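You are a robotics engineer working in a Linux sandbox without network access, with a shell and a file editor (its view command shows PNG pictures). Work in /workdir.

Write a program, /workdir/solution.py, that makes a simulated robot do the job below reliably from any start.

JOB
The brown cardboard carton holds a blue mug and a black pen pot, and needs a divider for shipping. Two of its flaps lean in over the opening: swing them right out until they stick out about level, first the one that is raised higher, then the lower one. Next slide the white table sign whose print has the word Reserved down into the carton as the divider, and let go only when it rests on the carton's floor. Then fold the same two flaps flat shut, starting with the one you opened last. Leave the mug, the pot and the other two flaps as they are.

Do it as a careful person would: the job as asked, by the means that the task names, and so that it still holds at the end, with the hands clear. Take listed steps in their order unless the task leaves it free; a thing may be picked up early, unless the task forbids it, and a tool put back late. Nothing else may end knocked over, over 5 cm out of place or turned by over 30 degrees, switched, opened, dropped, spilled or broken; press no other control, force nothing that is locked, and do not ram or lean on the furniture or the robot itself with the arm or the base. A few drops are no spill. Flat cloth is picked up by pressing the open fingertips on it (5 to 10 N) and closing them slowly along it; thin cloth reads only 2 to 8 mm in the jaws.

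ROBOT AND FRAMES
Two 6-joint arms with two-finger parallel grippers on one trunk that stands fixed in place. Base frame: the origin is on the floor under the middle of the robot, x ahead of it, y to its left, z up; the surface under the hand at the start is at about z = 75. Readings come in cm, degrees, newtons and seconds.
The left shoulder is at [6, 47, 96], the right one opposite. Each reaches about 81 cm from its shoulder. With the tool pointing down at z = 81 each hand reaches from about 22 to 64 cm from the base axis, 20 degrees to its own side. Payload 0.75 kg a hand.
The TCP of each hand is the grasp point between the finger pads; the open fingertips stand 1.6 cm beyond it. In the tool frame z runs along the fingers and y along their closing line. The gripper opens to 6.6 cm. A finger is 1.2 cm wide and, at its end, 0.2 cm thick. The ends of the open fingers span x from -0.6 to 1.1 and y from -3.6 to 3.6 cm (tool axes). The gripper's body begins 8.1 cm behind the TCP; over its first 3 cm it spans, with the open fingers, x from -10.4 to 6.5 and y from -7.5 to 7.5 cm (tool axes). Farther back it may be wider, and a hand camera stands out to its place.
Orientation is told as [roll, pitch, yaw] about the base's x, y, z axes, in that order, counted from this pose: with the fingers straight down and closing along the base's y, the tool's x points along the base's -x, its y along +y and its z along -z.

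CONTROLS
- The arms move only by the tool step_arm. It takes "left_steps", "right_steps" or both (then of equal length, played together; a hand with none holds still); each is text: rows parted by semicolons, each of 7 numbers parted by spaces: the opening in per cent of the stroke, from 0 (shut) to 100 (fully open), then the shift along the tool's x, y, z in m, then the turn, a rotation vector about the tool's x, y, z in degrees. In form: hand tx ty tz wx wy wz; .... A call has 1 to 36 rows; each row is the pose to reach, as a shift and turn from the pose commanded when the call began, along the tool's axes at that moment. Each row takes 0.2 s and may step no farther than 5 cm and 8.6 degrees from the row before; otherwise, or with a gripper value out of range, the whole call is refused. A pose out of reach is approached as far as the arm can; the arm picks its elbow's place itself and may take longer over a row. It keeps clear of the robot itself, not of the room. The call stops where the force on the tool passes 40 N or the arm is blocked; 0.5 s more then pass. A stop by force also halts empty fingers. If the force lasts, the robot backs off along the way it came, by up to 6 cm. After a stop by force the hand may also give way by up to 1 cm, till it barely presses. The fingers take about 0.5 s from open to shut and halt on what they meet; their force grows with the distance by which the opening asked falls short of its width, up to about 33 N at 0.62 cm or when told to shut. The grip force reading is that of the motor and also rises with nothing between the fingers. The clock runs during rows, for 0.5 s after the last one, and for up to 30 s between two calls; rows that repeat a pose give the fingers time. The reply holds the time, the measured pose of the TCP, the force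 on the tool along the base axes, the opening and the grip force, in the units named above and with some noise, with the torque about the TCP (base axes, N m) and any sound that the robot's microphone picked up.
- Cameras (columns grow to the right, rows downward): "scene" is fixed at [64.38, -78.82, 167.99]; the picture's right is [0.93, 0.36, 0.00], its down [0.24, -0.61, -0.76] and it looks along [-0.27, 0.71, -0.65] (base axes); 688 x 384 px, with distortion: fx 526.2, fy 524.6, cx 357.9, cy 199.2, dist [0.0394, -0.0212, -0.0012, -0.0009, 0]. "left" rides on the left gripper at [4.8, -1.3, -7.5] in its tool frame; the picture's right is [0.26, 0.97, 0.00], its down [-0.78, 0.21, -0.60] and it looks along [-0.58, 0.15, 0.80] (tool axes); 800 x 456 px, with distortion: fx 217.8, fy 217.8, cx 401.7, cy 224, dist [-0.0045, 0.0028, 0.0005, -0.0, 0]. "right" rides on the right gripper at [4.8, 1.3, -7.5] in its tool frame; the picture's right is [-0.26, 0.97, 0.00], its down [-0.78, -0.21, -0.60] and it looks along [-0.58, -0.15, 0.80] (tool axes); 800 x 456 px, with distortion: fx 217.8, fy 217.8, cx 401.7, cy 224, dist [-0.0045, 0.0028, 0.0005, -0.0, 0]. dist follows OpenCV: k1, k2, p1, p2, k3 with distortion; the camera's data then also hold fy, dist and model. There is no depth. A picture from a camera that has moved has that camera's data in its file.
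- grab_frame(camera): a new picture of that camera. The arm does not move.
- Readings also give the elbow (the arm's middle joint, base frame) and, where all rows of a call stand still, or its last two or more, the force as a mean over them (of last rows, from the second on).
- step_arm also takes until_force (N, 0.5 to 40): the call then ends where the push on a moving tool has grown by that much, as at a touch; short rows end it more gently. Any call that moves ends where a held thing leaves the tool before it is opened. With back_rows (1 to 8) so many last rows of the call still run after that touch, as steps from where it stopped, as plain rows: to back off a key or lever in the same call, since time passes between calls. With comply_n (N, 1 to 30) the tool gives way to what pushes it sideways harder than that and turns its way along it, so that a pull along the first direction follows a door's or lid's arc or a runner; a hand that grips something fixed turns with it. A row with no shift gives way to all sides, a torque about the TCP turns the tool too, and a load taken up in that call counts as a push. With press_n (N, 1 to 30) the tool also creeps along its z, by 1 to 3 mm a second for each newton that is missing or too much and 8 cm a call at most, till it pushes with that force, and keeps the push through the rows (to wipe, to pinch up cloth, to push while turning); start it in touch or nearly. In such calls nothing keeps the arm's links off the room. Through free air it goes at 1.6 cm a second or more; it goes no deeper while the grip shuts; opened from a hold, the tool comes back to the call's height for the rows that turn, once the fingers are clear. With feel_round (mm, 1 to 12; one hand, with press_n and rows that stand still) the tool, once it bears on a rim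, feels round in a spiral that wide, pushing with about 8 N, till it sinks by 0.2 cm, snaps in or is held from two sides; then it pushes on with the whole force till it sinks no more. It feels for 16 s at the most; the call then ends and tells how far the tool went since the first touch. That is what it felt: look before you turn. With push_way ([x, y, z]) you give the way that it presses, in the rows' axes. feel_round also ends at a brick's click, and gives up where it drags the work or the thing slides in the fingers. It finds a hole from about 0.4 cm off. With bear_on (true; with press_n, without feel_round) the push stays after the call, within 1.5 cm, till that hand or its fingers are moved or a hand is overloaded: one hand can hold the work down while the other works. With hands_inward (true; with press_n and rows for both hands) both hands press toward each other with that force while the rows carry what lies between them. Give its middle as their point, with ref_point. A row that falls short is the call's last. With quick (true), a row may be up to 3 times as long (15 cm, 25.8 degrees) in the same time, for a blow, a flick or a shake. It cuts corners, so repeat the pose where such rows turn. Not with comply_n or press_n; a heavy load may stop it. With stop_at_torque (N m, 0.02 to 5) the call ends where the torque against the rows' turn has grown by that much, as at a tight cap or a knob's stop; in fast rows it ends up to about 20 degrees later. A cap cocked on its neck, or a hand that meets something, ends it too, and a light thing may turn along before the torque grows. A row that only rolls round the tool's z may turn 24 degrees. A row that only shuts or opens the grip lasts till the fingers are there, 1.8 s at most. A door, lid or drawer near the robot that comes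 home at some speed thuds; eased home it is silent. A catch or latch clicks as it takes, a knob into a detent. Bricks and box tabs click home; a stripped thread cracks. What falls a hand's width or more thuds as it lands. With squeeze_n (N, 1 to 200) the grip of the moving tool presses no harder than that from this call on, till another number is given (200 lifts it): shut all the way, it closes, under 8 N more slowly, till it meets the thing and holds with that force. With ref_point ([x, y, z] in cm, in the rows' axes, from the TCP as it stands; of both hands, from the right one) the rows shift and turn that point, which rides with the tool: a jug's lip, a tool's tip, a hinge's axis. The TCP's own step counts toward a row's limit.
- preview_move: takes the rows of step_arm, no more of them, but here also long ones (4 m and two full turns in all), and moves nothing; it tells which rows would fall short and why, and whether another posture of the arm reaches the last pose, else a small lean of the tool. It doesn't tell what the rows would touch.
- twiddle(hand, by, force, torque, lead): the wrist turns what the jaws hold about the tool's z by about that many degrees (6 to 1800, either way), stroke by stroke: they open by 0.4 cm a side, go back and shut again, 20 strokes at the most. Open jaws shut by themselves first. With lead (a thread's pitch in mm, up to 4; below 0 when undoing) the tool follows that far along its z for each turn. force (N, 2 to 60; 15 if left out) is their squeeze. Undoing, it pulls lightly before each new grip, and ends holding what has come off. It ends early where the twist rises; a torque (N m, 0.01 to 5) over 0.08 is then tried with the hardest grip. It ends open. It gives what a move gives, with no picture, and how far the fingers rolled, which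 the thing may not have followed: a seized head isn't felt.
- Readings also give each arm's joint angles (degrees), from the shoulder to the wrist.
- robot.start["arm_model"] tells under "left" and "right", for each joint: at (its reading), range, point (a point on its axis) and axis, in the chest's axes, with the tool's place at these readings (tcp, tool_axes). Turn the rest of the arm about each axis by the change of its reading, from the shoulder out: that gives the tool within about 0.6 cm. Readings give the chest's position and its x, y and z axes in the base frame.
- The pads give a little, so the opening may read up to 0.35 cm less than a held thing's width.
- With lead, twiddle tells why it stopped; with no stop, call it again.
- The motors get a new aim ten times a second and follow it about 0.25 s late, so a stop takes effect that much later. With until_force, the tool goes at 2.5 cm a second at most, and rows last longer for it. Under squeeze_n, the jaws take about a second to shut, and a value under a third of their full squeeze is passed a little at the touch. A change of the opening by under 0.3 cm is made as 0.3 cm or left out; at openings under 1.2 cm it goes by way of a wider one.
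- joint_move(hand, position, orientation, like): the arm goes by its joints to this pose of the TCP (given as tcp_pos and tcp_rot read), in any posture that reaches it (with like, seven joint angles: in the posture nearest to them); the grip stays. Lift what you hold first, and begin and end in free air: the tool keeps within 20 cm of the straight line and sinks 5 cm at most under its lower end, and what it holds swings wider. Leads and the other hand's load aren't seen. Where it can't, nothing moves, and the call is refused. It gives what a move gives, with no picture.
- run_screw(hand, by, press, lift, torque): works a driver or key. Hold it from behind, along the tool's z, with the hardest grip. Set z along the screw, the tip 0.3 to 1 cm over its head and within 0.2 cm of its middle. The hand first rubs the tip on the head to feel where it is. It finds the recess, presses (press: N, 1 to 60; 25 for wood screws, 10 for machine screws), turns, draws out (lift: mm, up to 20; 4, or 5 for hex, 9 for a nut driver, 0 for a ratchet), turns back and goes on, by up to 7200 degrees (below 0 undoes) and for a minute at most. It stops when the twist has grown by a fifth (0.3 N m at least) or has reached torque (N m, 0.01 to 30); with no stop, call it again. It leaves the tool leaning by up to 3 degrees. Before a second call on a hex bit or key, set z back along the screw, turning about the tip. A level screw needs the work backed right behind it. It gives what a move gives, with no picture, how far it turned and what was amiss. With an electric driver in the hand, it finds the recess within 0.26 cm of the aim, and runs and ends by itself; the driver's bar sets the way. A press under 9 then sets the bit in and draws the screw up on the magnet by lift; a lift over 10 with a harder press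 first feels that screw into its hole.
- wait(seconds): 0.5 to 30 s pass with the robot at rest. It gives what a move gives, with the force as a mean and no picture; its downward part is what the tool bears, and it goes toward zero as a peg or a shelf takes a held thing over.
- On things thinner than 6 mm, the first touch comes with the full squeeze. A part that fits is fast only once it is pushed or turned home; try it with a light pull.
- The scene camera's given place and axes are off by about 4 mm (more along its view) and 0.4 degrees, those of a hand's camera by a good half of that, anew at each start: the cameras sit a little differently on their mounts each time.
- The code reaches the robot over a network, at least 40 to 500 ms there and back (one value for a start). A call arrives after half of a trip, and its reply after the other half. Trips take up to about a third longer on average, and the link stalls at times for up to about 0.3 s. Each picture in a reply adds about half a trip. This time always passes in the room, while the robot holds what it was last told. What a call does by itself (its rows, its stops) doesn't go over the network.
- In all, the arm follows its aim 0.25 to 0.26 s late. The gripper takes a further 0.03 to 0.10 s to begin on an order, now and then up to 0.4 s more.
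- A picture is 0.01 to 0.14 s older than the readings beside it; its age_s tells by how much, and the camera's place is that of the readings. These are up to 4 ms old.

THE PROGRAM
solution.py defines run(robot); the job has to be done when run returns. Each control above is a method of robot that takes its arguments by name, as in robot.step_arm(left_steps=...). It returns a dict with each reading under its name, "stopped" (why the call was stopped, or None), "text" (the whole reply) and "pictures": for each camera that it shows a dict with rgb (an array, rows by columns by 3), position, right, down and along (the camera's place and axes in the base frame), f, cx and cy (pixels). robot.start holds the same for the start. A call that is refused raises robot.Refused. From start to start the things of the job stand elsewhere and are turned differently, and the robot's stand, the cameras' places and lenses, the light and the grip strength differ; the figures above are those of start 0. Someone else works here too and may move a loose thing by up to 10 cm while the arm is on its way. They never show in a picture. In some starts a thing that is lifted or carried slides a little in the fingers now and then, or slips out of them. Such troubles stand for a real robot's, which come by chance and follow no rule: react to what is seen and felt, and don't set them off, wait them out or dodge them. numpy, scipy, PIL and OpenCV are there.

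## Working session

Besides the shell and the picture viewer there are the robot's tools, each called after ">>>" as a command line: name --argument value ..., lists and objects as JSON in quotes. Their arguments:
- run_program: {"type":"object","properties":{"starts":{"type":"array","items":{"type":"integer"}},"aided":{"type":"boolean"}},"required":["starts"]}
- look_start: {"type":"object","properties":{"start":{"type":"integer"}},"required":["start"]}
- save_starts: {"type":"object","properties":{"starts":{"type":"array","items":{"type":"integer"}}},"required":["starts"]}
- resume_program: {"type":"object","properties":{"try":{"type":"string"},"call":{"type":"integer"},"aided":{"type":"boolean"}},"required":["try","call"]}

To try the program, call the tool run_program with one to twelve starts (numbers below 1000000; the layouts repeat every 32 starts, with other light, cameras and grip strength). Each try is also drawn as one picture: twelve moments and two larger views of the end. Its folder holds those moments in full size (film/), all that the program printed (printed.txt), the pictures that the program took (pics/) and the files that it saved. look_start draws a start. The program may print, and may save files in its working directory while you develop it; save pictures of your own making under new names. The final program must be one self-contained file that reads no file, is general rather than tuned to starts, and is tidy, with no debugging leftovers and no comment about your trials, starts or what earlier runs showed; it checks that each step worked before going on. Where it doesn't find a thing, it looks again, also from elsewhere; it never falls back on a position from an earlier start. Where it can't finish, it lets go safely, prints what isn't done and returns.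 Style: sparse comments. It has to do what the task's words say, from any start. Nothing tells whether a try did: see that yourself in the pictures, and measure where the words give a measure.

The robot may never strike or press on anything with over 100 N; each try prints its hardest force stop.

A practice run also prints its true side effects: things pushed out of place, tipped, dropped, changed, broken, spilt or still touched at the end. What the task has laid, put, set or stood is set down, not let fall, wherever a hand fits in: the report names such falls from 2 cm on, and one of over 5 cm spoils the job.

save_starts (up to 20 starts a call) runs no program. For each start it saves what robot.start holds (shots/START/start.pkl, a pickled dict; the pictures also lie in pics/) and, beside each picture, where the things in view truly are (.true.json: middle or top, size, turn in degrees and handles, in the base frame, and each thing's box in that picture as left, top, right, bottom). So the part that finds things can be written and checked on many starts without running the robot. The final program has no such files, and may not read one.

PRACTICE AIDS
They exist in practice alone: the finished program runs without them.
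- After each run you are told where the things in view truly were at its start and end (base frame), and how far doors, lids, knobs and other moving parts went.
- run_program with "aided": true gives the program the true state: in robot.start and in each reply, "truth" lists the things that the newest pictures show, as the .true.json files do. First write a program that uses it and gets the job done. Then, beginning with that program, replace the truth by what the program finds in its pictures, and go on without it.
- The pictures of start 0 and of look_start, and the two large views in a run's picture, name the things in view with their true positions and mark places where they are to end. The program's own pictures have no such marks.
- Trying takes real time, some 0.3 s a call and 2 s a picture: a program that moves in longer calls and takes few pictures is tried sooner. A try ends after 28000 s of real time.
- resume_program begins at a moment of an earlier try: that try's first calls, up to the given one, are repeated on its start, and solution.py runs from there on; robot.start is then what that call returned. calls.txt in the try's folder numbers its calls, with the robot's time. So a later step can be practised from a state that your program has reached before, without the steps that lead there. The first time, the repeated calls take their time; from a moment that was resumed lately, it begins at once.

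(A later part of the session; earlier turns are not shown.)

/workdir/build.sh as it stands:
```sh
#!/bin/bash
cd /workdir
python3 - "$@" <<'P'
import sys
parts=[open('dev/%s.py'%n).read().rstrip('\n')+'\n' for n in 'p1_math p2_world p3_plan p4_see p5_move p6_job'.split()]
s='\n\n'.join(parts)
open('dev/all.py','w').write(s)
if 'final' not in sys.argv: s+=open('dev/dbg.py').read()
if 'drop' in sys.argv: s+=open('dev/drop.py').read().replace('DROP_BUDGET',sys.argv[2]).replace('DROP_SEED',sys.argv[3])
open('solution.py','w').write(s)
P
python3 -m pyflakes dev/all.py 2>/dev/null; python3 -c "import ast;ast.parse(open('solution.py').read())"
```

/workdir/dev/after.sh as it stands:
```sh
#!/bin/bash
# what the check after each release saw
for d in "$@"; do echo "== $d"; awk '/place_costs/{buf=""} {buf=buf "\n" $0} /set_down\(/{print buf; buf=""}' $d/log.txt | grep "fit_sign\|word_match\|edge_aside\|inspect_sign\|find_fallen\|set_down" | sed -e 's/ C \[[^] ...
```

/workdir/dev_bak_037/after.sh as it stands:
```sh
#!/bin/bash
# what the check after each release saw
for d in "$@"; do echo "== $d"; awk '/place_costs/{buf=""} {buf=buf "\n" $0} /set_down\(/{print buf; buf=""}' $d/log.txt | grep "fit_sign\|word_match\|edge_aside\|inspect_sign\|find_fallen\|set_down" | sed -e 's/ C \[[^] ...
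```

>>> run_program --starts '[96,125,115,104,113,120]' --aided true

```text
start 96: the program ran to its end; ended at 502 s after 170 calls; force stops 0; side effects: none; picture: runs/038_start96/film.png
truly, at the start (base frame, cm): carton near flap middle [40.8, 15.9, 94.0], turned to -35.1 degrees (shut -90.0, open 104.0); carton far flap middle [43.4, -2.7, 91.9], turned to -60.2 degrees (shut -90.0, open 72.0); table sign middle [38.5, 36.3, 80.4], turned -94.0 degrees; carton wall flap middle [27.8, 3.6, 96.6], turned to 3.0 degrees (shut -90.0, open 3.0); pen pot middle [32.8, 4.3, 80.3], turned -172.0 degrees; open carton middle [42.2, 5.6, 82.0], turned -172.0 degrees; mug middle [51.9, 5.1, 80.1], turned -82.0 degrees; carton room flap middle [61.2, 8.3, 85.0], turned to 128.2 degrees (shut -90.0, open 128.0)
truly, at the end (base frame, cm): carton near flap middle [41.2, 13.0, 88.5], turned to -90.0 degrees (shut -90.0, open 104.0); carton far flap middle [43.2, -1.8, 88.5], turned to -90.0 degrees (shut -90.0, open 72.0); table sign middle [41.7, 4.3, 80.8], turned -83.0 degrees; place card middle [20.0, -48.8, 75.1], turned -85.0 degrees; place card middle [20.0, -65.8, 75.1], turned -92.0 degrees
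truly, parts that move: carton near flap turns from -90 (shut) to 104 (open) degrees: -35.1 at the start, -90 to 98.6 on the way, -90 at the end; carton far flap turns from -90 (shut) to 72 (open) degrees: -60.2 at the start, -90 to 101.7 on the way, -90 at the end; carton wall flap turns from -90 (shut) to 3 (open) degrees: 3 at the start, 3 to 3.1 on the way, 3.1 at the end; carton room flap turns from -90 (shut) to 128 (open) degrees: 128.2 at the start, 128.2 to 128.9 on the way, 128.9 at the end; right cable flap turns from 0 (shut) to 100 (open) degrees: -0 at the start, -0 to -0 on the way, -0 at the end
f0>98 | f1>77 | f1>101 | pick | set_down | f1>-89 | f0>-89 | 170 calls 502 s, 333 MB, cpu 177 s

start 125: the program ran to its end; ended at 533 s after 178 calls; force stops 0; side effects: none; picture: runs/038_start125/film.png
truly, at the start (base frame, cm): carton near flap middle [45.1, 0.1, 94.0], turned to -35.1 degrees (shut -90.0, open 104.0); carton far flap middle [48.9, -18.3, 91.9], turned to -60.2 degrees (shut -90.0, open 72.0); table sign middle [55.6, 29.0, 80.4], turned -96.0 degrees; carton wall flap middle [33.0, -13.1, 96.6], turned to 3.0 degrees (shut -90.0, open 3.0); pen pot middle [37.9, -12.1, 80.3], turned -168.0 degrees; open carton middle [47.2, -10.1, 82.0], turned -168.0 degrees; mug middle [56.9, -9.9, 80.1], turned -78.0 degrees; carton room flap middle [66.0, -6.1, 85.0], turned to 128.2 degrees (shut -90.0, open 128.0); place card middle [30.0, -43.6, 75.1], turned -85.0 degrees; back leaf of the table 9 card middle [30.0, -43.6, 75.0], turned to -0.0 degrees (shut 0.0, open 180.0)
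truly, at the end (base frame, cm): carton near flap middle [45.4, -2.8, 88.5], turned to -90.0 degrees (shut -90.0, open 104.0); carton far flap middle [48.6, -17.5, 88.5], turned to -89.8 degrees (shut -90.0, open 72.0); table sign middle [47.0, -9.5, 80.8], turned -78.0 degrees; carton wall flap middle [32.7, -13.2, 96.6], turned to 3.1 degrees (shut -90.0, open 3.0); place card middle [30.0, -43.6, 75.1], turned -85.0 degrees; place card middle [30.0, -60.6, 75.1], turned -92.0 degrees
truly, parts that move: carton near flap turns from -90 (shut) to 104 (open) degrees: -35.1 at the start, -90 to 97 on the way, -90 at the end; carton far flap turns from -90 (shut) to 72 (open) degrees: -60.2 at the start, -90 to 98.9 on the way, -89.8 at the end; carton wall flap turns from -90 (shut) to 3 (open) degrees: 3 at the start, 3 to 3.1 on the way, 3.1 at the end; carton room flap turns from -90 (shut) to 128 (open) degrees: 128.2 at the start, 128.2 to 128.9 on the way, 128.9 at the end; back leaf of the table 9 card turns from 0 (shut) to 180 (open) degrees: -0 at the start, -0 to -0 on the way, -0 at the end; right cable flap turns from 0 (shut) to 100 (open) degrees: -0 at the start, -0 to -0 on the way, -0 at the end
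f0>96 | f1>98 | pick | hand_over | set_down | f1>-89 | f0>-89 | 178 calls 533 s, 332 MB, cpu 163 s

start 115: the program ran to its end; ended at 561 s after 177 calls; force stops 0; side effects: none; picture: runs/038_start115/film.png
truly, at the start (base frame, cm): carton near flap middle [64.8, -17.2, 94.0], turned to -35.1 degrees (shut -90.0, open 104.0); carton far flap middle [54.0, -1.8, 91.9], turned to -60.2 degrees (shut -90.0, open 72.0); table sign middle [43.7, 23.8, 80.4], turned 109.0 degrees; carton room flap middle [43.1, -19.8, 85.0], turned to 128.2 degrees (shut -90.0, open 128.0); mug middle [50.0, -12.7, 80.1], turned 125.0 degrees; open carton middle [58.8, -8.7, 82.0], turned 35.0 degrees; carton wall flap middle [70.7, -0.3, 96.6], turned to 3.0 degrees (shut -90.0, open 3.0)
truly, at the end (base frame, cm): carton near flap middle [63.1, -15.0, 88.5], turned to -90.0 degrees (shut -90.0, open 104.0); carton far flap middle [54.8, -2.5, 88.5], turned to -90.0 degrees (shut -90.0, open 72.0); table sign middle [60.2, -11.1, 80.8], turned 131.0 degrees; place card middle [30.0, -56.3, 75.1], turned -85.0 degrees
truly, parts that move: carton near flap turns from -90 (shut) to 104 (open) degrees: -35.1 at the start, -90 to 101.4 on the way, -90 at the end; carton far flap turns from -90 (shut) to 72 (open) degrees: -60.2 at the start, -90 to 100.2 on the way, -90 at the end; carton room flap turns from -90 (shut) to 128 (open) degrees: 128.2 at the start, 128.2 to 129.7 on the way, 129.7 at the end; carton wall flap turns from -90 (shut) to 3 (open) degrees: 3 at the start, 3 to 3.2 on the way, 3.1 at the end; back leaf of the table 9 card turns from 0 (shut) to 180 (open) degrees: -0 at the start, -0 to -0 on the way, -0 at the end
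slide | slide | f0>98 | f1>98 | pick | set_down | f1>-89 | f0>-89 | slide | 177 calls 561 s, 332 MB, cpu 196 s

start 104: the program ran to its end; ended at 727 s after 253 calls; force stops 0; side effects: none; picture: runs/038_start104/film.png
truly, at the start (base frame, cm): carton near flap middle [42.5, -17.6, 94.0], turned to -35.1 degrees (shut -90.0, open 104.0); carton far flap middle [55.7, -30.9, 91.9], turned to -60.2 degrees (shut -90.0, open 72.0); table sign middle [47.8, 9.8, 80.4], turned -37.0 degrees; carton wall flap middle [39.5, -35.3, 96.6], turned to 3.0 degrees (shut -90.0, open 3.0); pen pot middle [43.1, -31.7, 80.3], turned -135.0 degrees; open carton middle [49.8, -25.0, 82.0], turned -135.0 degrees
truly, at the end (base frame, cm): carton near flap middle [43.3, -19.9, 88.5], turned to -90.0 degrees (shut -90.0, open 104.0); carton far flap middle [54.1, -30.4, 88.5], turned to -90.0 degrees (shut -90.0, open 72.0); table sign middle [48.7, -25.8, 80.8], turned -44.0 degrees; carton wall flap middle [38.6, -35.6, 96.6], turned to 3.0 degrees (shut -90.0, open 3.0)
truly, parts that move: carton near flap turns from -90 (shut) to 104 (open) degrees: -35.1 at the start, -90 to 101.8 on the way, -90 at the end; carton far flap turns from -90 (shut) to 72 (open) degrees: -60.2 at the start, -90 to 98.3 on the way, -90 at the end; carton wall flap turns from -90 (shut) to 3 (open) degrees: 3 at the start, 3 to 3.1 on the way, 3 at the end; carton room flap turns from -90 (shut) to 128 (open) degrees: 128.2 at the start, 128.2 to 129.5 on the way, 129.5 at the end; right cable flap turns from 0 (shut) to 100 (open) degrees: -0 at the start, -0 to -0 on the way, -0 at the end
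pick | set_down | set_aside | slide | f0>46 | slide | f0>99 | f1>100 | pick | Setback: the sign does not show under the hand. | pick | hand_over | set_down | f1>-89 | f0>-90 | slide | 253 calls 727 s, 324 MB, cpu 217 s

start 113: the program ran to its end; ended at 725 s after 236 calls; force stops 0; side effects: none; picture: runs/038_start113/film.png
truly, at the start (base frame, cm): carton near flap middle [61.7, -34.5, 94.0], turned to -35.1 degrees (shut -90.0, open 104.0); carton far flap middle [43.1, -32.1, 91.9], turned to -60.2 degrees (shut -90.0, open 72.0); table sign middle [43.4, 11.4, 80.4], turned -150.0 degrees; carton wall flap middle [53.3, -18.8, 96.6], turned to 3.0 degrees (shut -90.0, open 3.0); carton room flap middle [48.9, -52.2, 85.0], turned to 128.2 degrees (shut -90.0, open 128.0); mug middle [48.4, -42.4, 80.1], turned 173.0 degrees; open carton middle [51.4, -33.2, 82.0], turned 83.0 degrees
truly, at the end (base frame, cm): carton near flap middle [58.3, -34.7, 88.5], turned to -90.0 degrees (shut -90.0, open 104.0); carton far flap middle [43.5, -32.5, 88.5], turned to -90.0 degrees (shut -90.0, open 72.0); table sign middle [52.5, -33.4, 80.8], turned 173.0 degrees; place card middle [30.0, -65.9, 75.1], turned -85.0 degrees
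truly, parts that move: carton near flap turns from -90 (shut) to 104 (open) degrees: -35.1 at the start, -90 to 96.9 on the way, -90 at the end; carton far flap turns from -90 (shut) to 72 (open) degrees: -60.2 at the start, -90 to 94.7 on the way, -90 at the end; carton wall flap turns from -90 (shut) to 3 (open) degrees: 3 at the start, 3 to 3.1 on the way, 3.1 at the end; carton room flap turns from -90 (shut) to 128 (open) degrees: 128.2 at the start, 128.2 to 129.7 on the way, 129.7 at the end; back leaf of the table 9 card turns from 0 (shut) to 180 (open) degrees: -0 at the start, -0 to -0 on the way, -0 at the end
slide | slide | f0>46 | slide | f0>96 | f1>95 | pick | set_down | f1>32 | f1>-90 | f0>-90 | slide | slide | 236 calls 725 s, 355 MB, cpu 247 s

start 120: the program ran to its end; ended at 925 s after 290 calls; force stops 0; side effects: none; picture: runs/038_start120/film.png
truly, at the start (base frame, cm): carton near flap middle [59.2, -38.6, 94.0], turned to -35.1 degrees (shut -90.0, open 104.0); carton far flap middle [40.4, -38.5, 91.9], turned to -60.2 degrees (shut -90.0, open 72.0); table sign middle [35.4, 14.7, 80.4], turned 179.0 degrees; carton wall flap middle [48.9, -24.0, 96.6], turned to 3.0 degrees (shut -90.0, open 3.0); carton room flap middle [48.7, -57.7, 85.0], turned to 128.2 degrees (shut -90.0, open 128.0); open carton middle [48.8, -38.5, 82.0], turned 90.0 degrees; place card middle [25.0, -69.4, 75.1], turned -85.0 degrees
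truly, at the end (base frame, cm): carton near flap middle [55.6, -38.4, 88.5], turned to -90.0 degrees (shut -90.0, open 104.0); carton far flap middle [40.6, -38.4, 88.5], turned to -90.0 degrees (shut -90.0, open 72.0); table sign middle [49.0, -37.1, 80.8], turned 1.0 degrees; carton room flap middle [48.1, -57.4, 84.8], turned to 130.3 degrees (shut -90.0, open 128.0); carton wall flap middle [48.0, -23.8, 96.6], turned to 3.2 degrees (shut -90.0, open 3.0)
truly, parts that move: carton near flap turns from -90 (shut) to 104 (open) degrees: -35.1 at the start, -90 to 98.6 on the way, -90 at the end; carton far flap turns from -90 (shut) to 72 (open) degrees: -60.2 at the start, -90 to 98.8 on the way, -90 at the end; carton wall flap turns from -90 (shut) to 3 (open) degrees: 3 at the start, 3 to 3.2 on the way, 3.2 at the end; carton room flap turns from -90 (shut) to 128 (open) degrees: 128.2 at the start, 128.2 to 130.3 on the way, 130.3 at the end; left cable flap turns from 0 (shut) to 100 (open) degrees: -0 at the start, -0 to -0 on the way, -0 at the end; back leaf of the table 9 card turns from 0 (shut) to 180 (open) degrees: -0 at the start, -0 to -0 on the way, -0 at the end
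slide | slide | f0>50 | slide | slide | f0>98 | f1>99 | pick | hand_over | set_down | f1>-90 | f0>-89 | slide | slide | slide | 290 calls 925 s, 329 MB, cpu 344 s
```

```bash
cd /workdir; dev/after.sh runs/038_* | sed -e 's/fit share //g' -e 's/ l [0-9.]* [0-9.]*//g' | cut -c1-420
```

```text
== runs/038_start104
 0.90; 0.86; 0.86; word_match 0.63; 39 119s inspect_sign(1,) ; edge_aside 0.70 0.23; edge_aside 0.30 0.01; 0.81; 0.88; word_match 0.63; 67 188s inspect_sign(0,) ; 67 188s set_down() dS [-0.3 -0.8 -0. ] yaw -1 tilt 0/0; edge_aside 0.10 0.43; 0.79; 0.80; word_match 0.50; 202 555s inspect_sign(0,) ; 202 555s set_down() dS [-0.4 -0.9 -0.4] yaw 1 tilt 0/0;

== runs/038_start113
 edge_aside 0.70 0.48; 0.78; 0.79; word_match 0.59; 157 468s inspect_sign(0,) ; 157 468s set_down() dS [-0.5 0.1 -0.4] yaw -1 tilt 0/0;

== runs/038_start115
 edge_aside 0.90 1.00; 0.62; 0.62; word_match 0.43; 0.91; 0.87; word_match 0.50; 132 413s inspect_sign(0,) ; 132 413s set_down() dS [ 1.8 0.5 -0.4] yaw -0 tilt 0/0;

== runs/038_start120
 edge_aside 0.30 0.38; 0.76; 0.76; word_match 0.62; 215 653s inspect_sign(0,) ; 215 653s set_down() dS [ 0.7 1.1 -0.4] yaw 0 tilt 0/0;

== runs/038_start125
 edge_aside -0.60 0.47; 0.87; 0.88; word_match 0.59; 142 408s inspect_sign(0,) ; 142 408s set_down() dS [-0. 0.2 -0.4] yaw -1 tilt 0/0;

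== runs/038_start96
 edge_aside 0.40 0.36; 0.68; 0.66; word_match 0.60; 0.75; 0.74; word_match 0.54; 0.84; 0.82; word_match 0.54; 134 377s inspect_sign(0,) ; 134 377s set_down() dS [ 0.5 0.1 -0.4] yaw -1 tilt 0/0;
```

```bash
cd /workdir; ./build.sh final; cp solution.py final_039.py; rm -rf dev_bak_037; cp -r dev dev_bak_039; python3 -m pyflakes solution.py 2>&1 | head -3; grep -n -i "truth\|open(\|pickle\|debug\|stale" solution.py; awk 'length>132' solution.py | wc -l
```

```text
python3.13: No module named pyflakes
0
```

>>> run_program --starts '[321,324,325,327,329,330]'

```text
start 321: the program ran to its end; ended at 695 s after 234 calls; force stops 0; side effects: none; picture: runs/039_start321/film.png
truly, at the start (base frame, cm): carton near flap middle [40.9, -12.2, 94.0], turned to -35.1 degrees (shut -90.0, open 104.0); carton far flap middle [57.0, -21.8, 91.9], turned to -60.2 degrees (shut -90.0, open 72.0); table sign middle [52.6, 21.8, 80.4], turned 14.0 degrees; carton top [49.8, -17.5, 75.4], turned -121.0 degrees; carton wall flap middle [42.3, -30.0, 96.6], turned to 3.0 degrees (shut -90.0, open 3.0); pen pot middle [44.9, -25.7, 80.3], turned -121.0 degrees; open carton middle [49.8, -17.5, 82.0], turned -121.0 degrees; place card middle [35.0, -47.1, 75.1], turned -85.0 degrees; mug middle [56.2, -10.3, 80.1], turned -31.0 degrees; carton room flap middle [59.6, -1.0, 85.0], turned to 128.2 degrees (shut -90.0, open 128.0)
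truly, at the end (base frame, cm): carton near flap middle [43.2, -14.3, 88.5], turned to -90.0 degrees (shut -90.0, open 104.0); carton far flap middle [56.4, -21.5, 88.5], turned to -90.0 degrees (shut -90.0, open 72.0); table sign middle [50.7, -18.9, 80.8], turned 152.0 degrees; carton wall flap middle [42.8, -30.7, 96.6], turned to 3.0 degrees (shut -90.0, open 3.0); place card middle [35.0, -47.1, 75.1], turned -85.0 degrees
truly, parts that move: carton near flap turns from -90 (shut) to 104 (open) degrees: -35.1 at the start, -90 to 103.5 on the way, -90 at the end; carton far flap turns from -90 (shut) to 72 (open) degrees: -60.2 at the start, -90 to 101.1 on the way, -90 at the end; carton wall flap turns from -90 (shut) to 3 (open) degrees: 3 at the start, 3 to 3.1 on the way, 3 at the end; carton room flap turns from -90 (shut) to 128 (open) degrees: 128.2 at the start, 128.2 to 129.3 on the way, 129.3 at the end; back leaf of the table 9 card turns from 0 (shut) to 180 (open) degrees: -0 at the start, -0 to -0 on the way, -0 at the end; left cable flap turns from 0 (shut) to 100 (open) degrees: -0 at the start, -0 to -0 on the way, -0 at the end

start 324: the program ran to its end; ended at 412 s after 142 calls; force stops 0; side effects: none; picture: runs/039_start324/film.png
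truly, at the start (base frame, cm): carton near flap middle [33.4, 4.0, 94.0], turned to -35.1 degrees (shut -90.0, open 104.0); carton far flap middle [43.6, -11.8, 91.9], turned to -60.2 degrees (shut -90.0, open 72.0); table sign middle [36.4, 27.0, 80.4], turned -163.0 degrees; carton top [39.0, -4.7, 75.4], turned -147.0 degrees; carton wall flap middle [26.8, -12.6, 96.6], turned to 3.0 degrees (shut -90.0, open 3.0); pen pot middle [31.0, -9.9, 80.3], turned -147.0 degrees; open carton middle [39.0, -4.7, 82.0], turned -147.0 degrees; mug middle [47.9, -1.0, 80.1], turned -57.0 degrees; carton room flap middle [55.1, 5.7, 85.0], turned to 128.2 degrees (shut -90.0, open 128.0)
truly, at the end (base frame, cm): carton near flap middle [34.9, 1.6, 88.5], turned to -90.0 degrees (shut -90.0, open 104.0); carton far flap middle [43.1, -11.0, 88.5], turned to -90.0 degrees (shut -90.0, open 72.0); table sign middle [39.0, -4.9, 80.8], turned -57.0 degrees; carton wall flap middle [26.8, -12.6, 96.6], turned to 3.1 degrees (shut -90.0, open 3.0); place card middle [29.0, -54.0, 75.1], turned -85.0 degrees
truly, parts that move: carton near flap turns from -90 (shut) to 104 (open) degrees: -35.1 at the start, -90 to 95.5 on the way, -90 at the end; carton far flap turns from -90 (shut) to 72 (open) degrees: -60.2 at the start, -90 to 97.9 on the way, -90 at the end; carton wall flap turns from -90 (shut) to 3 (open) degrees: 3 at the start, 3 to 3.1 on the way, 3.1 at the end; carton room flap turns from -90 (shut) to 128 (open) degrees: 128.2 at the start, 128.2 to 128.9 on the way, 128.9 at the end; back leaf of the table 9 card turns from 0 (shut) to 180 (open) degrees: -0 at the start, -0 to -0 on the way, -0 at the end; back leaf of the table 8 card turns from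 0 (shut) to 180 (open) degrees: -0 at the start, -0 to -0 on the way, -0 at the end; right cable flap turns from 0 (shut) to 100 (open) degrees: -0 at the start, -0 to -0 on the way, -0 at the end

start 325: the program ran to its end; ended at 514 s after 167 calls; force stops 0; side effects: none; picture: runs/039_start325/film.png
truly, at the start (base frame, cm): carton near flap middle [33.5, -9.3, 94.0], turned to -35.1 degrees (shut -90.0, open 104.0); carton far flap middle [42.0, -26.1, 91.9], turned to -60.2 degrees (shut -90.0, open 72.0); table sign middle [44.9, 20.4, 80.4], turned -105.0 degrees; carton wall flap middle [25.2, -25.2, 96.6], turned to 3.0 degrees (shut -90.0, open 3.0); open carton middle [38.2, -18.6, 82.0], turned -153.0 degrees; carton room flap middle [55.3, -9.9, 85.0], turned to 128.2 degrees (shut -90.0, open 128.0); mug middle [47.5, -15.9, 80.1], turned -63.0 degrees; pen pot middle [29.7, -22.9, 80.3], turned -153.0 degrees; place card middle [30.0, -58.5, 75.1], turned -85.0 degrees
truly, at the end (base frame, cm): carton near flap middle [34.8, -11.9, 88.5], turned to -90.0 degrees (shut -90.0, open 104.0); carton far flap middle [41.6, -25.3, 88.5], turned to -90.0 degrees (shut -90.0, open 72.0); carton wall flap middle [25.2, -25.2, 96.6], turned to 3.1 degrees (shut -90.0, open 3.0); place card middle [30.0, -58.5, 75.1], turned -85.0 degrees
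truly, parts that move: carton near flap turns from -90 (shut) to 104 (open) degrees: -35.1 at the start, -90 to 97.9 on the way, -90 at the end; carton far flap turns from -90 (shut) to 72 (open) degrees: -60.2 at the start, -90 to 97.9 on the way, -90 at the end; carton wall flap turns from -90 (shut) to 3 (open) degrees: 3 at the start, 3 to 3.1 on the way, 3.1 at the end; carton room flap turns from -90 (shut) to 128 (open) degrees: 128.2 at the start, 128.2 to 128.9 on the way, 128.9 at the end; left cable flap turns from 0 (shut) to 100 (open) degrees: -0 at the start, -0 to -0 on the way, -0 at the end

start 327: the program ran to its end; ended at 443 s after 158 calls; force stops 0; side effects: none; picture: runs/039_start327/film.png
truly, at the start (base frame, cm): carton near flap middle [47.1, -8.0, 94.0], turned to -35.1 degrees (shut -90.0, open 104.0); carton far flap middle [61.7, 3.9, 91.9], turned to -60.2 degrees (shut -90.0, open 72.0); table sign middle [63.1, 37.6, 80.4], turned -3.0 degrees; carton room flap middle [43.1, 13.5, 85.0], turned to 128.2 degrees (shut -90.0, open 128.0); rubber stamp middle [48.0, -72.0, 78.9], turned -90.0 degrees; place card middle [35.0, -56.0, 75.1], turned -92.0 degrees; ink pad middle [41.4, -87.0, 75.6], turned -90.0 degrees; mug middle [50.6, 7.1, 80.1], turned 39.0 degrees; ink pad lid middle [48.9, -87.0, 75.5], turned to 178.0 degrees (shut 0.0, open 178.0); open carton middle [55.2, -1.4, 82.0], turned -51.0 degrees; blue pen cap middle [35.0, -103.1, 75.6], turned -110.0 degrees
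truly, at the end (base frame, cm): carton near flap middle [49.4, -6.1, 88.5], turned to -90.0 degrees (shut -90.0, open 104.0); carton far flap middle [61.0, 3.3, 88.5], turned to -90.0 degrees (shut -90.0, open 72.0); table sign middle [55.9, -0.8, 80.8], turned -140.0 degrees; place card middle [35.0, -56.0, 75.1], turned -92.0 degrees; place card middle [35.0, -39.0, 75.1], turned -85.0 degrees
truly, parts that move: carton near flap turns from -90 (shut) to 104 (open) degrees: -35.1 at the start, -90 to 98 on the way, -90 at the end; carton far flap turns from -90 (shut) to 72 (open) degrees: -60.2 at the start, -90 to 97.7 on the way, -90 at the end; carton room flap turns from -90 (shut) to 128 (open) degrees: 128.2 at the start, 128.2 to 128.8 on the way, 128.8 at the end; ink pad lid turns from 0 (shut) to 178 (open) degrees: 178 at the start, 178 to 178 on the way, 178 at the end; carton wall flap turns from -90 (shut) to 3 (open) degrees: 3 at the start, 3 to 3.1 on the way, 3.1 at the end; right cable flap turns from 0 (shut) to 100 (open) degrees: -0 at the start, -0 to -0 on the way, -0 at the end; back leaf of the table 9 card turns from 0 (shut) to 180 (open) degrees: -0 at the start, -0 to -0 on the way, -0 at the end

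start 329: the program ran to its end; ended at 511 s after 184 calls; force stops 0; side effects: none; picture: runs/039_start329/film.png
truly, at the start (base frame, cm): carton near flap middle [48.1, 0.0, 94.0], turned to -35.1 degrees (shut -90.0, open 104.0); carton far flap middle [35.4, -13.9, 91.9], turned to -60.2 degrees (shut -90.0, open 72.0); table sign middle [44.9, 21.3, 80.4], turned -161.0 degrees; carton wall flap middle [30.4, 2.2, 96.6], turned to 3.0 degrees (shut -90.0, open 3.0); pen pot middle [34.1, -1.2, 80.3], turned 137.0 degrees; open carton middle [41.1, -7.7, 82.0], turned 137.0 degrees; mug middle [46.9, -15.4, 80.1], turned -133.0 degrees; carton room flap middle [55.2, -20.7, 85.0], turned to 128.2 degrees (shut -90.0, open 128.0)
truly, at the end (base frame, cm): carton near flap middle [46.2, -2.2, 88.5], turned to -90.0 degrees (shut -90.0, open 104.0); carton far flap middle [36.0, -13.2, 88.5], turned to -90.0 degrees (shut -90.0, open 72.0); table sign middle [40.9, -7.7, 80.8], turned -133.0 degrees
truly, parts that move: carton near flap turns from -90 (shut) to 104 (open) degrees: -35.1 at the start, -90 to 100.4 on the way, -90 at the end; carton far flap turns from -90 (shut) to 72 (open) degrees: -60.2 at the start, -90 to 97.4 on the way, -90 at the end; carton wall flap turns from -90 (shut) to 3 (open) degrees: 3 at the start, 3 to 3.1 on the way, 3.1 at the end; carton room flap turns from -90 (shut) to 128 (open) degrees: 128.2 at the start, 128.2 to 128.8 on the way, 128.8 at the end; back leaf of the table 9 card turns from 0 (shut) to 180 (open) degrees: -0 at the start, -0 to -0 on the way, -0 at the end
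Setback: the sign does not show under the hand.

start 330: the program ran to its end; ended at 752 s after 248 calls; force stops 0; side effects: none; picture: runs/039_start330/film.png
truly, at the start (base frame, cm): carton near flap middle [59.4, -3.8, 94.0], turned to -35.1 degrees (shut -90.0, open 104.0); carton far flap middle [50.2, -20.1, 91.9], turned to -60.2 degrees (shut -90.0, open 72.0); table sign middle [29.0, 19.8, 80.4], turned 96.0 degrees; carton wall flap middle [41.6, -5.6, 96.6], turned to 3.0 degrees (shut -90.0, open 3.0); pen pot middle [46.0, -8.1, 80.3], turned 150.0 degrees; open carton middle [54.3, -12.8, 82.0], turned 150.0 degrees; mug middle [61.7, -19.0, 80.1], turned -120.0 degrees; canister flap middle [69.4, 94.1, 103.2], turned to -0.0 degrees (shut 0.0, open 130.0); yellow canister lid middle [69.5, 94.2, 102.0], turned 57.0 degrees; carton room flap middle [71.0, -22.2, 85.0], turned to 128.2 degrees (shut -90.0, open 128.0); place card middle [25.0, -51.0, 75.1], turned -85.0 degrees; wipes canister middle [69.5, 94.2, 96.3], turned 57.0 degrees
truly, at the end (base frame, cm): carton near flap middle [57.5, -5.8, 88.5], turned to -90.0 degrees (shut -90.0, open 104.0); carton far flap middle [50.3, -19.0, 88.5], turned to -90.0 degrees (shut -90.0, open 72.0); table sign middle [53.4, -13.7, 80.8], turned 62.0 degrees; place card middle [25.0, -51.0, 75.1], turned -85.0 degrees
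truly, parts that move: carton near flap turns from -90 (shut) to 104 (open) degrees: -35.1 at the start, -90 to 101.5 on the way, -90 at the end; carton far flap turns from -90 (shut) to 72 (open) degrees: -60.2 at the start, -90 to 99.7 on the way, -90 at the end; carton wall flap turns from -90 (shut) to 3 (open) degrees: 3 at the start, 3 to 3.1 on the way, 3.1 at the end; canister flap turns from 0 (shut) to 130 (open) degrees: -0 at the start, -0 to -0 on the way, -0 at the end; carton room flap turns from -90 (shut) to 128 (open) degrees: 128.2 at the start, 128.2 to 129.7 on the way, 129.7 at the end; back leaf of the table 9 card turns from 0 (shut) to 180 (open) degrees: -0 at the start, -0 to -0 on the way, -0 at the end; right cable flap turns from 0 (shut) to 100 (open) degrees: -0 at the start, -0 to -0 on the way, -0 at the end
```

```bash
cd /workdir; cat > dev/strip.py <<'E'
import sys,glob,cv2,numpy as np
rows=[]
for run in sys.argv[1:]:
    F=sorted(glob.glob(f'runs/{run}/film/*.png'))[-6:]
    ims=[cv2.resize(cv2.imread(f),(430,240)) for f in F]
    for im,f in zip(ims,F): cv2.putText(im,run[4:]+' '+f.split('_')[-1][:-4],(5,15),0,0.5,(255,255,255))
    rows+=[np.hstack(ims[:3]),np.hstack(ims[3:])]
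cv2.imwrite('/tmp/m.png',(255*(np.vstack(rows)/255.)**0.75).astype(np.uint8))
E
python3 dev/strip.py 039_start325
```

```text
(no output)
```

View /tmp/m.png

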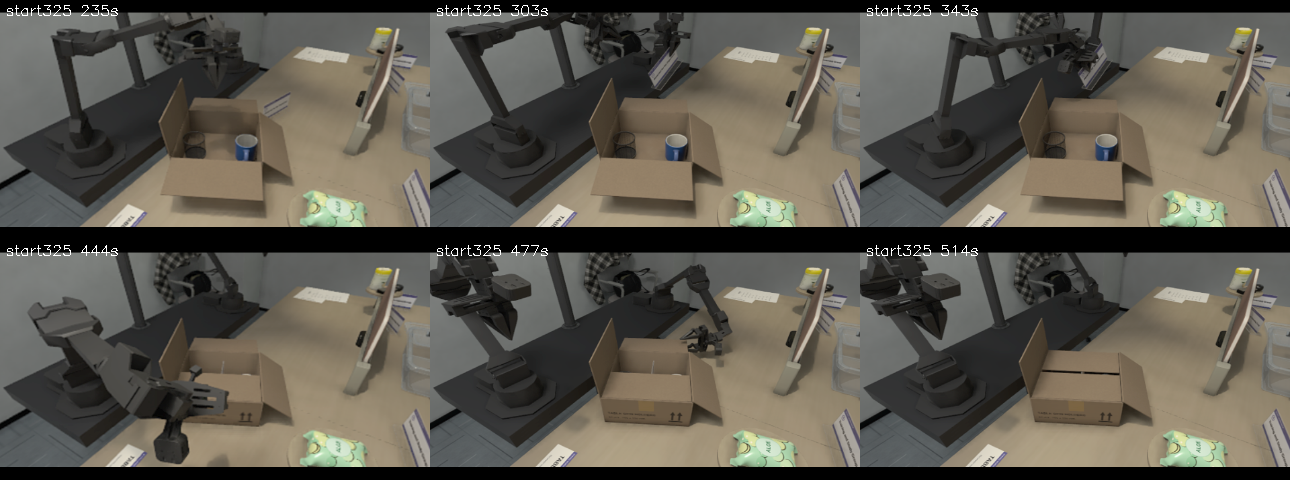

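>>> run_program --starts '[331,332,334,335,336,338]'

```text
start 331: the program ran to its end; ended at 645 s after 189 calls; force stops 0; side effects: none; picture: runs/040_start331/film.png
truly, at the start (base frame, cm): carton near flap middle [63.9, -17.3, 94.0], turned to -35.1 degrees (shut -90.0, open 104.0); carton far flap middle [45.3, -19.8, 91.9], turned to -60.2 degrees (shut -90.0, open 72.0); table sign middle [33.8, 23.5, 80.4], turned 73.0 degrees; carton wall flap middle [51.7, -4.3, 96.6], turned to 3.0 degrees (shut -90.0, open 3.0); carton room flap middle [56.2, -37.7, 85.0], turned to 128.2 degrees (shut -90.0, open 128.0); mug middle [53.1, -28.3, 80.1], turned -172.0 degrees; open carton middle [53.6, -18.7, 82.0], turned 98.0 degrees
truly, at the end (base frame, cm): carton near flap middle [60.6, -17.3, 88.5], turned to -90.0 degrees (shut -90.0, open 104.0); carton far flap middle [45.7, -19.3, 88.5], turned to -90.0 degrees (shut -90.0, open 72.0); table sign middle [54.0, -17.9, 80.8], turned -172.0 degrees; place card middle [30.0, -48.3, 75.1], turned -85.0 degrees
truly, parts that move: carton near flap turns from -90 (shut) to 104 (open) degrees: -35.1 at the start, -90 to 98.8 on the way, -90 at the end; carton far flap turns from -90 (shut) to 72 (open) degrees: -60.2 at the start, -90 to 97.1 on the way, -90 at the end; carton wall flap turns from -90 (shut) to 3 (open) degrees: 3 at the start, 3 to 3.1 on the way, 3.1 at the end; carton room flap turns from -90 (shut) to 128 (open) degrees: 128.2 at the start, 128.2 to 129.2 on the way, 129.2 at the end; back leaf of the table 9 card turns from 0 (shut) to 180 (open) degrees: -0 at the start, -0 to -0 on the way, -0 at the end; back leaf of the table 8 card turns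 from 0 (shut) to 180 (open) degrees: -0 at the start, -0 to -0 on the way, -0 at the end

start 332: the program ran to its end; ended at 529 s after 176 calls; force stops 0; side effects: none; picture: runs/040_start332/film.png
truly, at the start (base frame, cm): carton near flap middle [45.6, -25.5, 94.0], turned to -35.1 degrees (shut -90.0, open 104.0); carton far flap middle [61.4, -15.3, 91.9], turned to -60.2 degrees (shut -90.0, open 72.0); table sign middle [60.0, 27.2, 80.4], turned -118.0 degrees; carton room flap middle [43.9, -3.8, 85.0], turned to 128.2 degrees (shut -90.0, open 128.0); carton wall flap middle [62.2, -32.1, 96.6], turned to 3.0 degrees (shut -90.0, open 3.0); mug middle [50.6, -11.0, 80.1], turned 33.0 degrees; open carton middle [54.3, -19.9, 82.0], turned -57.0 degrees; place card middle [33.2, -49.0, 75.1], turned -85.0 degrees; back leaf of the table 9 card middle [33.2, -49.0, 75.0], turned to -0.0 degrees (shut 0.0, open 180.0)
truly, at the end (base frame, cm): carton near flap middle [48.0, -24.0, 88.5], turned to -90.0 degrees (shut -90.0, open 104.0); carton far flap middle [60.6, -15.8, 88.5], turned to -90.0 degrees (shut -90.0, open 72.0); table sign middle [54.6, -20.6, 80.8], turned -146.0 degrees; place card middle [33.2, -49.0, 75.1], turned -85.0 degrees
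truly, parts that move: carton near flap turns from -90 (shut) to 104 (open) degrees: -35.1 at the start, -90 to 98.2 on the way, -90 at the end; carton far flap turns from -90 (shut) to 72 (open) degrees: -60.2 at the start, -90 to 96.1 on the way, -90 at the end; carton room flap turns from -90 (shut) to 128 (open) degrees: 128.2 at the start, 128.2 to 128.9 on the way, 128.9 at the end; carton wall flap turns from -90 (shut) to 3 (open) degrees: 3 at the start, 3 to 3.1 on the way, 3.1 at the end; back leaf of the table 9 card turns from 0 (shut) to 180 (open) degrees: -0 at the start, -0 to -0 on the way, -0 at the end

start 334: the program ran to its end; ended at 898 s after 263 calls; force stops 0; side effects: none; picture: runs/040_start334/film.png
truly, at the start (base frame, cm): carton near flap middle [56.0, -0.3, 94.0], turned to -35.1 degrees (shut -90.0, open 104.0); carton far flap middle [38.3, -6.4, 91.9], turned to -60.2 degrees (shut -90.0, open 72.0); table sign middle [49.4, 34.6, 80.4], turned 14.0 degrees; carton wall flap middle [41.4, 10.1, 96.6], turned to 3.0 degrees (shut -90.0, open 3.0); open carton middle [46.2, -3.7, 82.0], turned 109.0 degrees; mug middle [47.6, -13.2, 80.1], turned -161.0 degrees; pen pot middle [43.1, 5.3, 80.3], turned 109.0 degrees; carton room flap middle [52.5, -21.8, 85.0], turned to 128.2 degrees (shut -90.0, open 128.0); place card middle [33.9, -39.0, 75.1], turned -85.0 degrees; back leaf of the table 9 card middle [33.9, -39.0, 75.0], turned to -0.0 degrees (shut 0.0, open 180.0)
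truly, at the end (base frame, cm): carton near flap middle [53.3, -1.2, 88.5], turned to -90.0 degrees (shut -90.0, open 104.0); carton far flap middle [39.1, -6.1, 88.5], turned to -90.0 degrees (shut -90.0, open 72.0); table sign middle [46.7, -3.1, 80.8], turned -160.0 degrees
truly, parts that move: carton near flap turns from -90 (shut) to 104 (open) degrees: -35.1 at the start, -90 to 98.2 on the way, -90 at the end; carton far flap turns from -90 (shut) to 72 (open) degrees: -60.2 at the start, -90 to 96.3 on the way, -90 at the end; carton wall flap turns from -90 (shut) to 3 (open) degrees: 3 at the start, 3 to 3.1 on the way, 3.1 at the end; carton room flap turns from -90 (shut) to 128 (open) degrees: 128.2 at the start, 128.2 to 129 on the way, 129 at the end; back leaf of the table 9 card turns from 0 (shut) to 180 (open) degrees: -0 at the start, -0 to -0 on the way, -0 at the end; right cable flap turns from 0 (shut) to 100 (open) degrees: -0 at the start, -0 to -0 on the way, -0 at the end; left latch of the clear box turns from 0 (shut) to 158 (open) degrees: 158 at the start, 158 to 158 on the way, 158 at the end; back leaf of the table 8 card turns from 0 (shut) to 180 (open) degrees: -0 at the start, -0 to -0 on the way, -0 at the end
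Setback: the left arm was stopped: stopped in row 5 (left hand): the held thing left the tool; the commanded pose is now the measured one.

start 335: the program ran to its end; ended at 490 s after 175 calls; force stops 0; side effects: none; picture: runs/040_start335/film.png
truly, at the start (base frame, cm): carton near flap middle [60.0, -22.0, 94.0], turned to -35.1 degrees (shut -90.0, open 104.0); carton far flap middle [52.2, -4.9, 91.9], turned to -60.2 degrees (shut -90.0, open 72.0); table sign middle [55.8, 19.9, 80.4], turned -73.0 degrees; place card middle [35.0, -65.5, 75.1], turned -92.0 degrees; carton room flap middle [38.2, -20.5, 85.0], turned to 128.2 degrees (shut -90.0, open 128.0); rubber stamp middle [43.0, -97.0, 78.9], turned -90.0 degrees; mug middle [46.3, -14.8, 80.1], turned 115.0 degrees; place card middle [35.0, -48.5, 75.1], turned -85.0 degrees; back leaf of the table 9 card middle [35.0, -48.5, 75.0], turned to -0.0 degrees (shut 0.0, open 180.0); open carton middle [55.7, -12.5, 82.0], turned 25.0 degrees; carton wall flap middle [68.9, -6.5, 96.6], turned to 3.0 degrees (shut -90.0, open 3.0)
truly, at the end (base frame, cm): carton near flap middle [58.8, -19.3, 88.5], turned to -90.0 degrees (shut -90.0, open 104.0); carton far flap middle [52.6, -5.7, 88.5], turned to -90.0 degrees (shut -90.0, open 72.0); table sign middle [55.0, -12.6, 80.8], turned -70.0 degrees; place card middle [35.0, -48.5, 75.1], turned -85.0 degrees
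truly, parts that move: carton near flap turns from -90 (shut) to 104 (open) degrees: -35.1 at the start, -90 to 96.4 on the way, -90 at the end; carton far flap turns from -90 (shut) to 72 (open) degrees: -60.2 at the start, -90 to 98 on the way, -90 at the end; carton room flap turns from -90 (shut) to 128 (open) degrees: 128.2 at the start, 128.2 to 128.9 on the way, 128.9 at the end; back leaf of the table 9 card turns from 0 (shut) to 180 (open) degrees: -0 at the start, -0 to -0 on the way, -0 at the end; carton wall flap turns from -90 (shut) to 3 (open) degrees: 3 at the start, 3 to 3.1 on the way, 3.1 at the end; right cable flap turns from 0 (shut) to 100 (open) degrees: -0 at the start, -0 to -0 on the way, -0 at the end

start 336: the program ran to its end; ended at 458 s after 165 calls; force stops 0; side effects: none; picture: runs/040_start336/film.png
truly, at the start (base frame, cm): carton near flap middle [47.9, -9.0, 94.0], turned to -35.1 degrees (shut -90.0, open 104.0); carton far flap middle [41.0, -26.5, 91.9], turned to -60.2 degrees (shut -90.0, open 72.0); table sign middle [42.9, 11.1, 80.4], turned -27.0 degrees; carton wall flap middle [30.6, -13.4, 96.6], turned to 3.0 degrees (shut -90.0, open 3.0); pen pot middle [35.3, -15.2, 80.3], turned 159.0 degrees; open carton middle [44.1, -18.7, 82.0], turned 159.0 degrees; mug middle [52.3, -23.8, 80.1], turned -111.0 degrees; carton room flap middle [62.0, -25.7, 85.0], turned to 128.2 degrees (shut -90.0, open 128.0)
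truly, at the end (base frame, cm): carton near flap middle [46.8, -11.7, 88.5], turned to -90.0 degrees (shut -90.0, open 104.0); carton far flap middle [41.4, -25.7, 88.5], turned to -90.0 degrees (shut -90.0, open 72.0); table sign middle [44.3, -18.0, 80.8], turned -111.0 degrees; carton wall flap middle [30.6, -13.4, 96.6], turned to 3.1 degrees (shut -90.0, open 3.0)
truly, parts that move: carton near flap turns from -90 (shut) to 104 (open) degrees: -35.1 at the start, -90 to 100.8 on the way, -90 at the end; carton far flap turns from -90 (shut) to 72 (open) degrees: -60.2 at the start, -90 to 100.5 on the way, -90 at the end; carton wall flap turns from -90 (shut) to 3 (open) degrees: 3 at the start, 3 to 3.1 on the way, 3.1 at the end; carton room flap turns from -90 (shut) to 128 (open) degrees: 128.2 at the start, 128.2 to 128.9 on the way, 128.9 at the end

start 338: the program ran to its end; ended at 595 s after 214 calls; force stops 0; side effects: none; picture: runs/040_start338/film.png
truly, at the start (base frame, cm): carton near flap middle [40.8, -21.6, 94.0], turned to -35.1 degrees (shut -90.0, open 104.0); carton far flap middle [58.1, -14.2, 91.9], turned to -60.2 degrees (shut -90.0, open 72.0); table sign middle [46.7, 25.1, 80.4], turned 111.0 degrees; carton room flap middle [42.9, 0.2, 85.0], turned to 128.2 degrees (shut -90.0, open 128.0); carton wall flap middle [56.1, -30.9, 96.6], turned to 3.0 degrees (shut -90.0, open 3.0); mug middle [48.3, -8.1, 80.1], turned 23.0 degrees; open carton middle [50.4, -17.5, 82.0], turned -67.0 degrees
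truly, at the end (base frame, cm): carton near flap middle [43.3, -20.8, 88.5], turned to -90.0 degrees (shut -90.0, open 104.0); carton far flap middle [57.1, -14.8, 88.5], turned to -90.0 degrees (shut -90.0, open 72.0); table sign middle [50.2, -17.5, 80.8], turned -158.0 degrees; place card middle [30.0, -53.8, 75.1], turned -85.0 degrees; carton wall flap middle [56.1, -31.1, 96.6], turned to 2.9 degrees (shut -90.0, open 3.0)
truly, parts that move: carton near flap turns from -90 (shut) to 104 (open) degrees: -35.1 at the start, -90 to 100.2 on the way, -90 at the end; carton far flap turns from -90 (shut) to 72 (open) degrees: -60.2 at the start, -90 to 99.4 on the way, -90 at the end; carton room flap turns from -90 (shut) to 128 (open) degrees: 128.2 at the start, 128.2 to 129.1 on the way, 129.1 at the end; carton wall flap turns from -90 (shut) to 3 (open) degrees: 3 at the start, 2.9 to 3.1 on the way, 2.9 at the end; back leaf of the table 9 card turns from 0 (shut) to 180 (open) degrees: -0 at the start, -0 to -0 on the way, -0 at the end; back leaf of the table 8 card turns from 0 (shut) to 180 (open) degrees: -0 at the start, -0 to -0 on the way, -0 at the end; right cable flap turns from 0 (shut) to 100 (open) degrees: -0 at the start, -0 to -0 on the way, -0 at the end
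```

```bash
cd /workdir && cmp solution.py final_039.py && echo same && wc solution.py && ls -d */ | head -50 && cat dev/strip.py
```

```text
same
 1882 11968 93924 solution.py
dev/
dev_bak_010/
dev_bak_017/
dev_bak_028/
dev_bak_030/
dev_bak_039/
pics/
runs/
shots/
start0/
import sys,glob,cv2,numpy as np
rows=[]
for run in sys.argv[1:]:
    F=sorted(glob.glob(f'runs/{run}/film/*.png'))[-6:]
    ims=[cv2.resize(cv2.imread(f),(430,240)) for f in F]
    for im,f in zip(ims,F): cv2.putText(im,run[4:]+' '+f.split('_')[-1][:-4],(5,15),0,0.5,(255,255,255))
    rows+=[np.hstack(ims[:3]),np.hstack(ims[3:])]
cv2.imwrite('/tmp/m.png',(255*(np.vstack(rows)/255.)**0.75).astype(np.uint8))
```

```bash
cd /workdir && ls runs | tail -20 && for r in runs/*334*; do echo $r; ls $r $r/film; cat $r/printed.txt; done
```

```text
037_start96
037_start99
038_start104
038_start113
038_start115
038_start120
038_start125
038_start96
039_start321
039_start324
039_start325
039_start327
039_start329
039_start330
040_start331
040_start332
040_start334
040_start335
040_start336
040_start338
runs/040_start334
runs/040_start334:
calls.txt
film
film.png
pics
printed.txt
solution.py

runs/040_start334/film:
00_0s.png
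01_71s.png
02_129s.png
03_210s.png
04_288s.png
05_406s.png
06_529s.png
07_590s.png
08_655s.png
09_741s.png
10_830s.png
11_898s.png
Setback: the left arm was stopped: stopped in row 5 (left hand): the held thing left the tool; the commanded pose is now the measured one.
```

View /workdir/runs/040_start334/film.png

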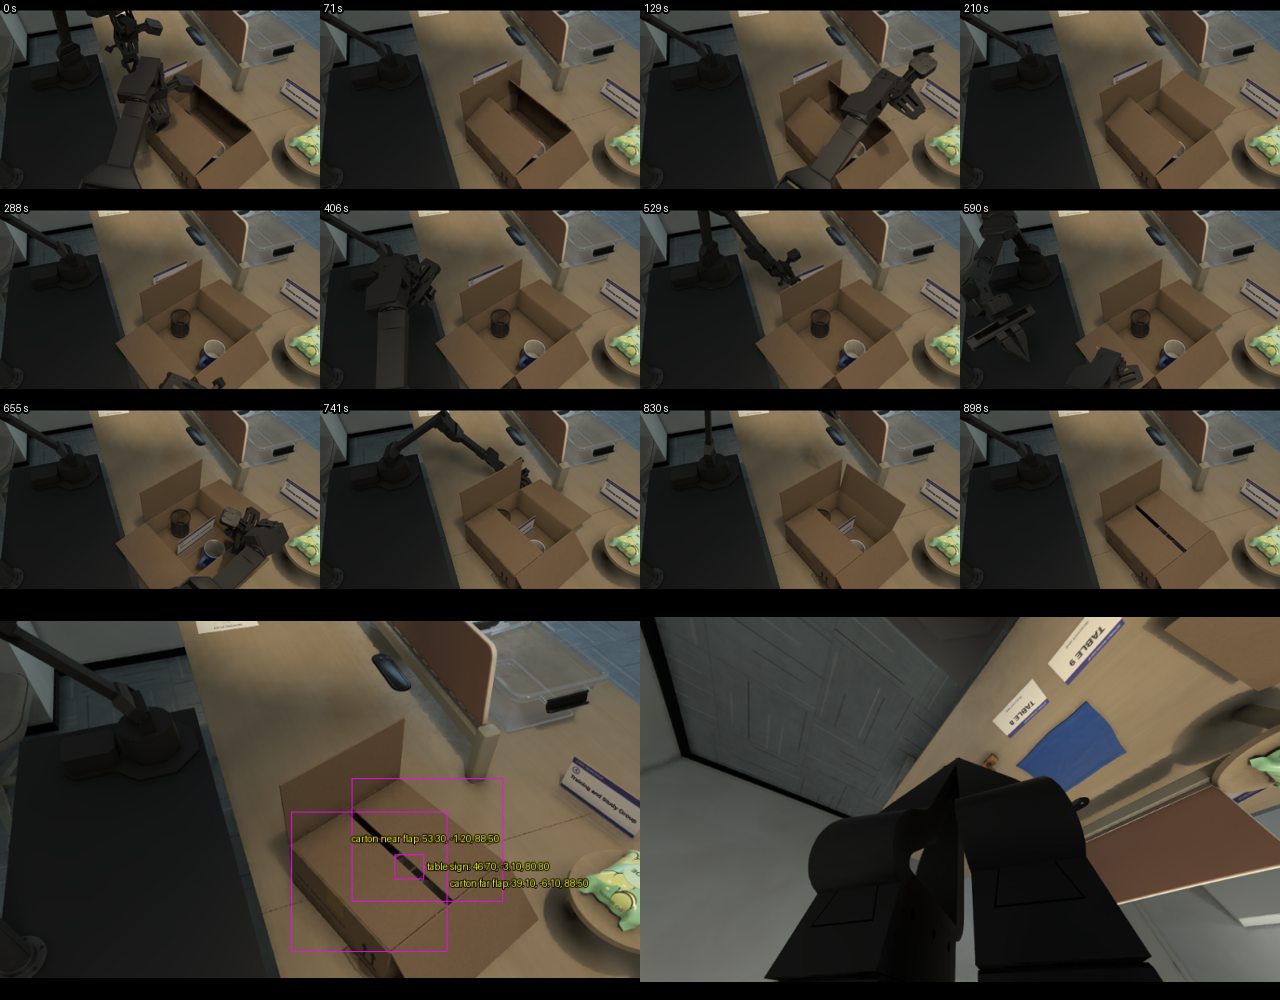

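```bash
cd /workdir && grep -n -i -B4 -A6 "left the tool" runs/040_start334/calls.txt | cut -c1-260; wc -l runs/040_start334/calls.txt; head -5 runs/040_start334/calls.txt | cut -c1-250
```

```text
263 runs/040_start334/calls.txt
1 1.0 s joint_move
2 8.0 s step_arm
3 9.1 s step_arm
4 10.5 s joint_move
5 17.4 s step_arm
```

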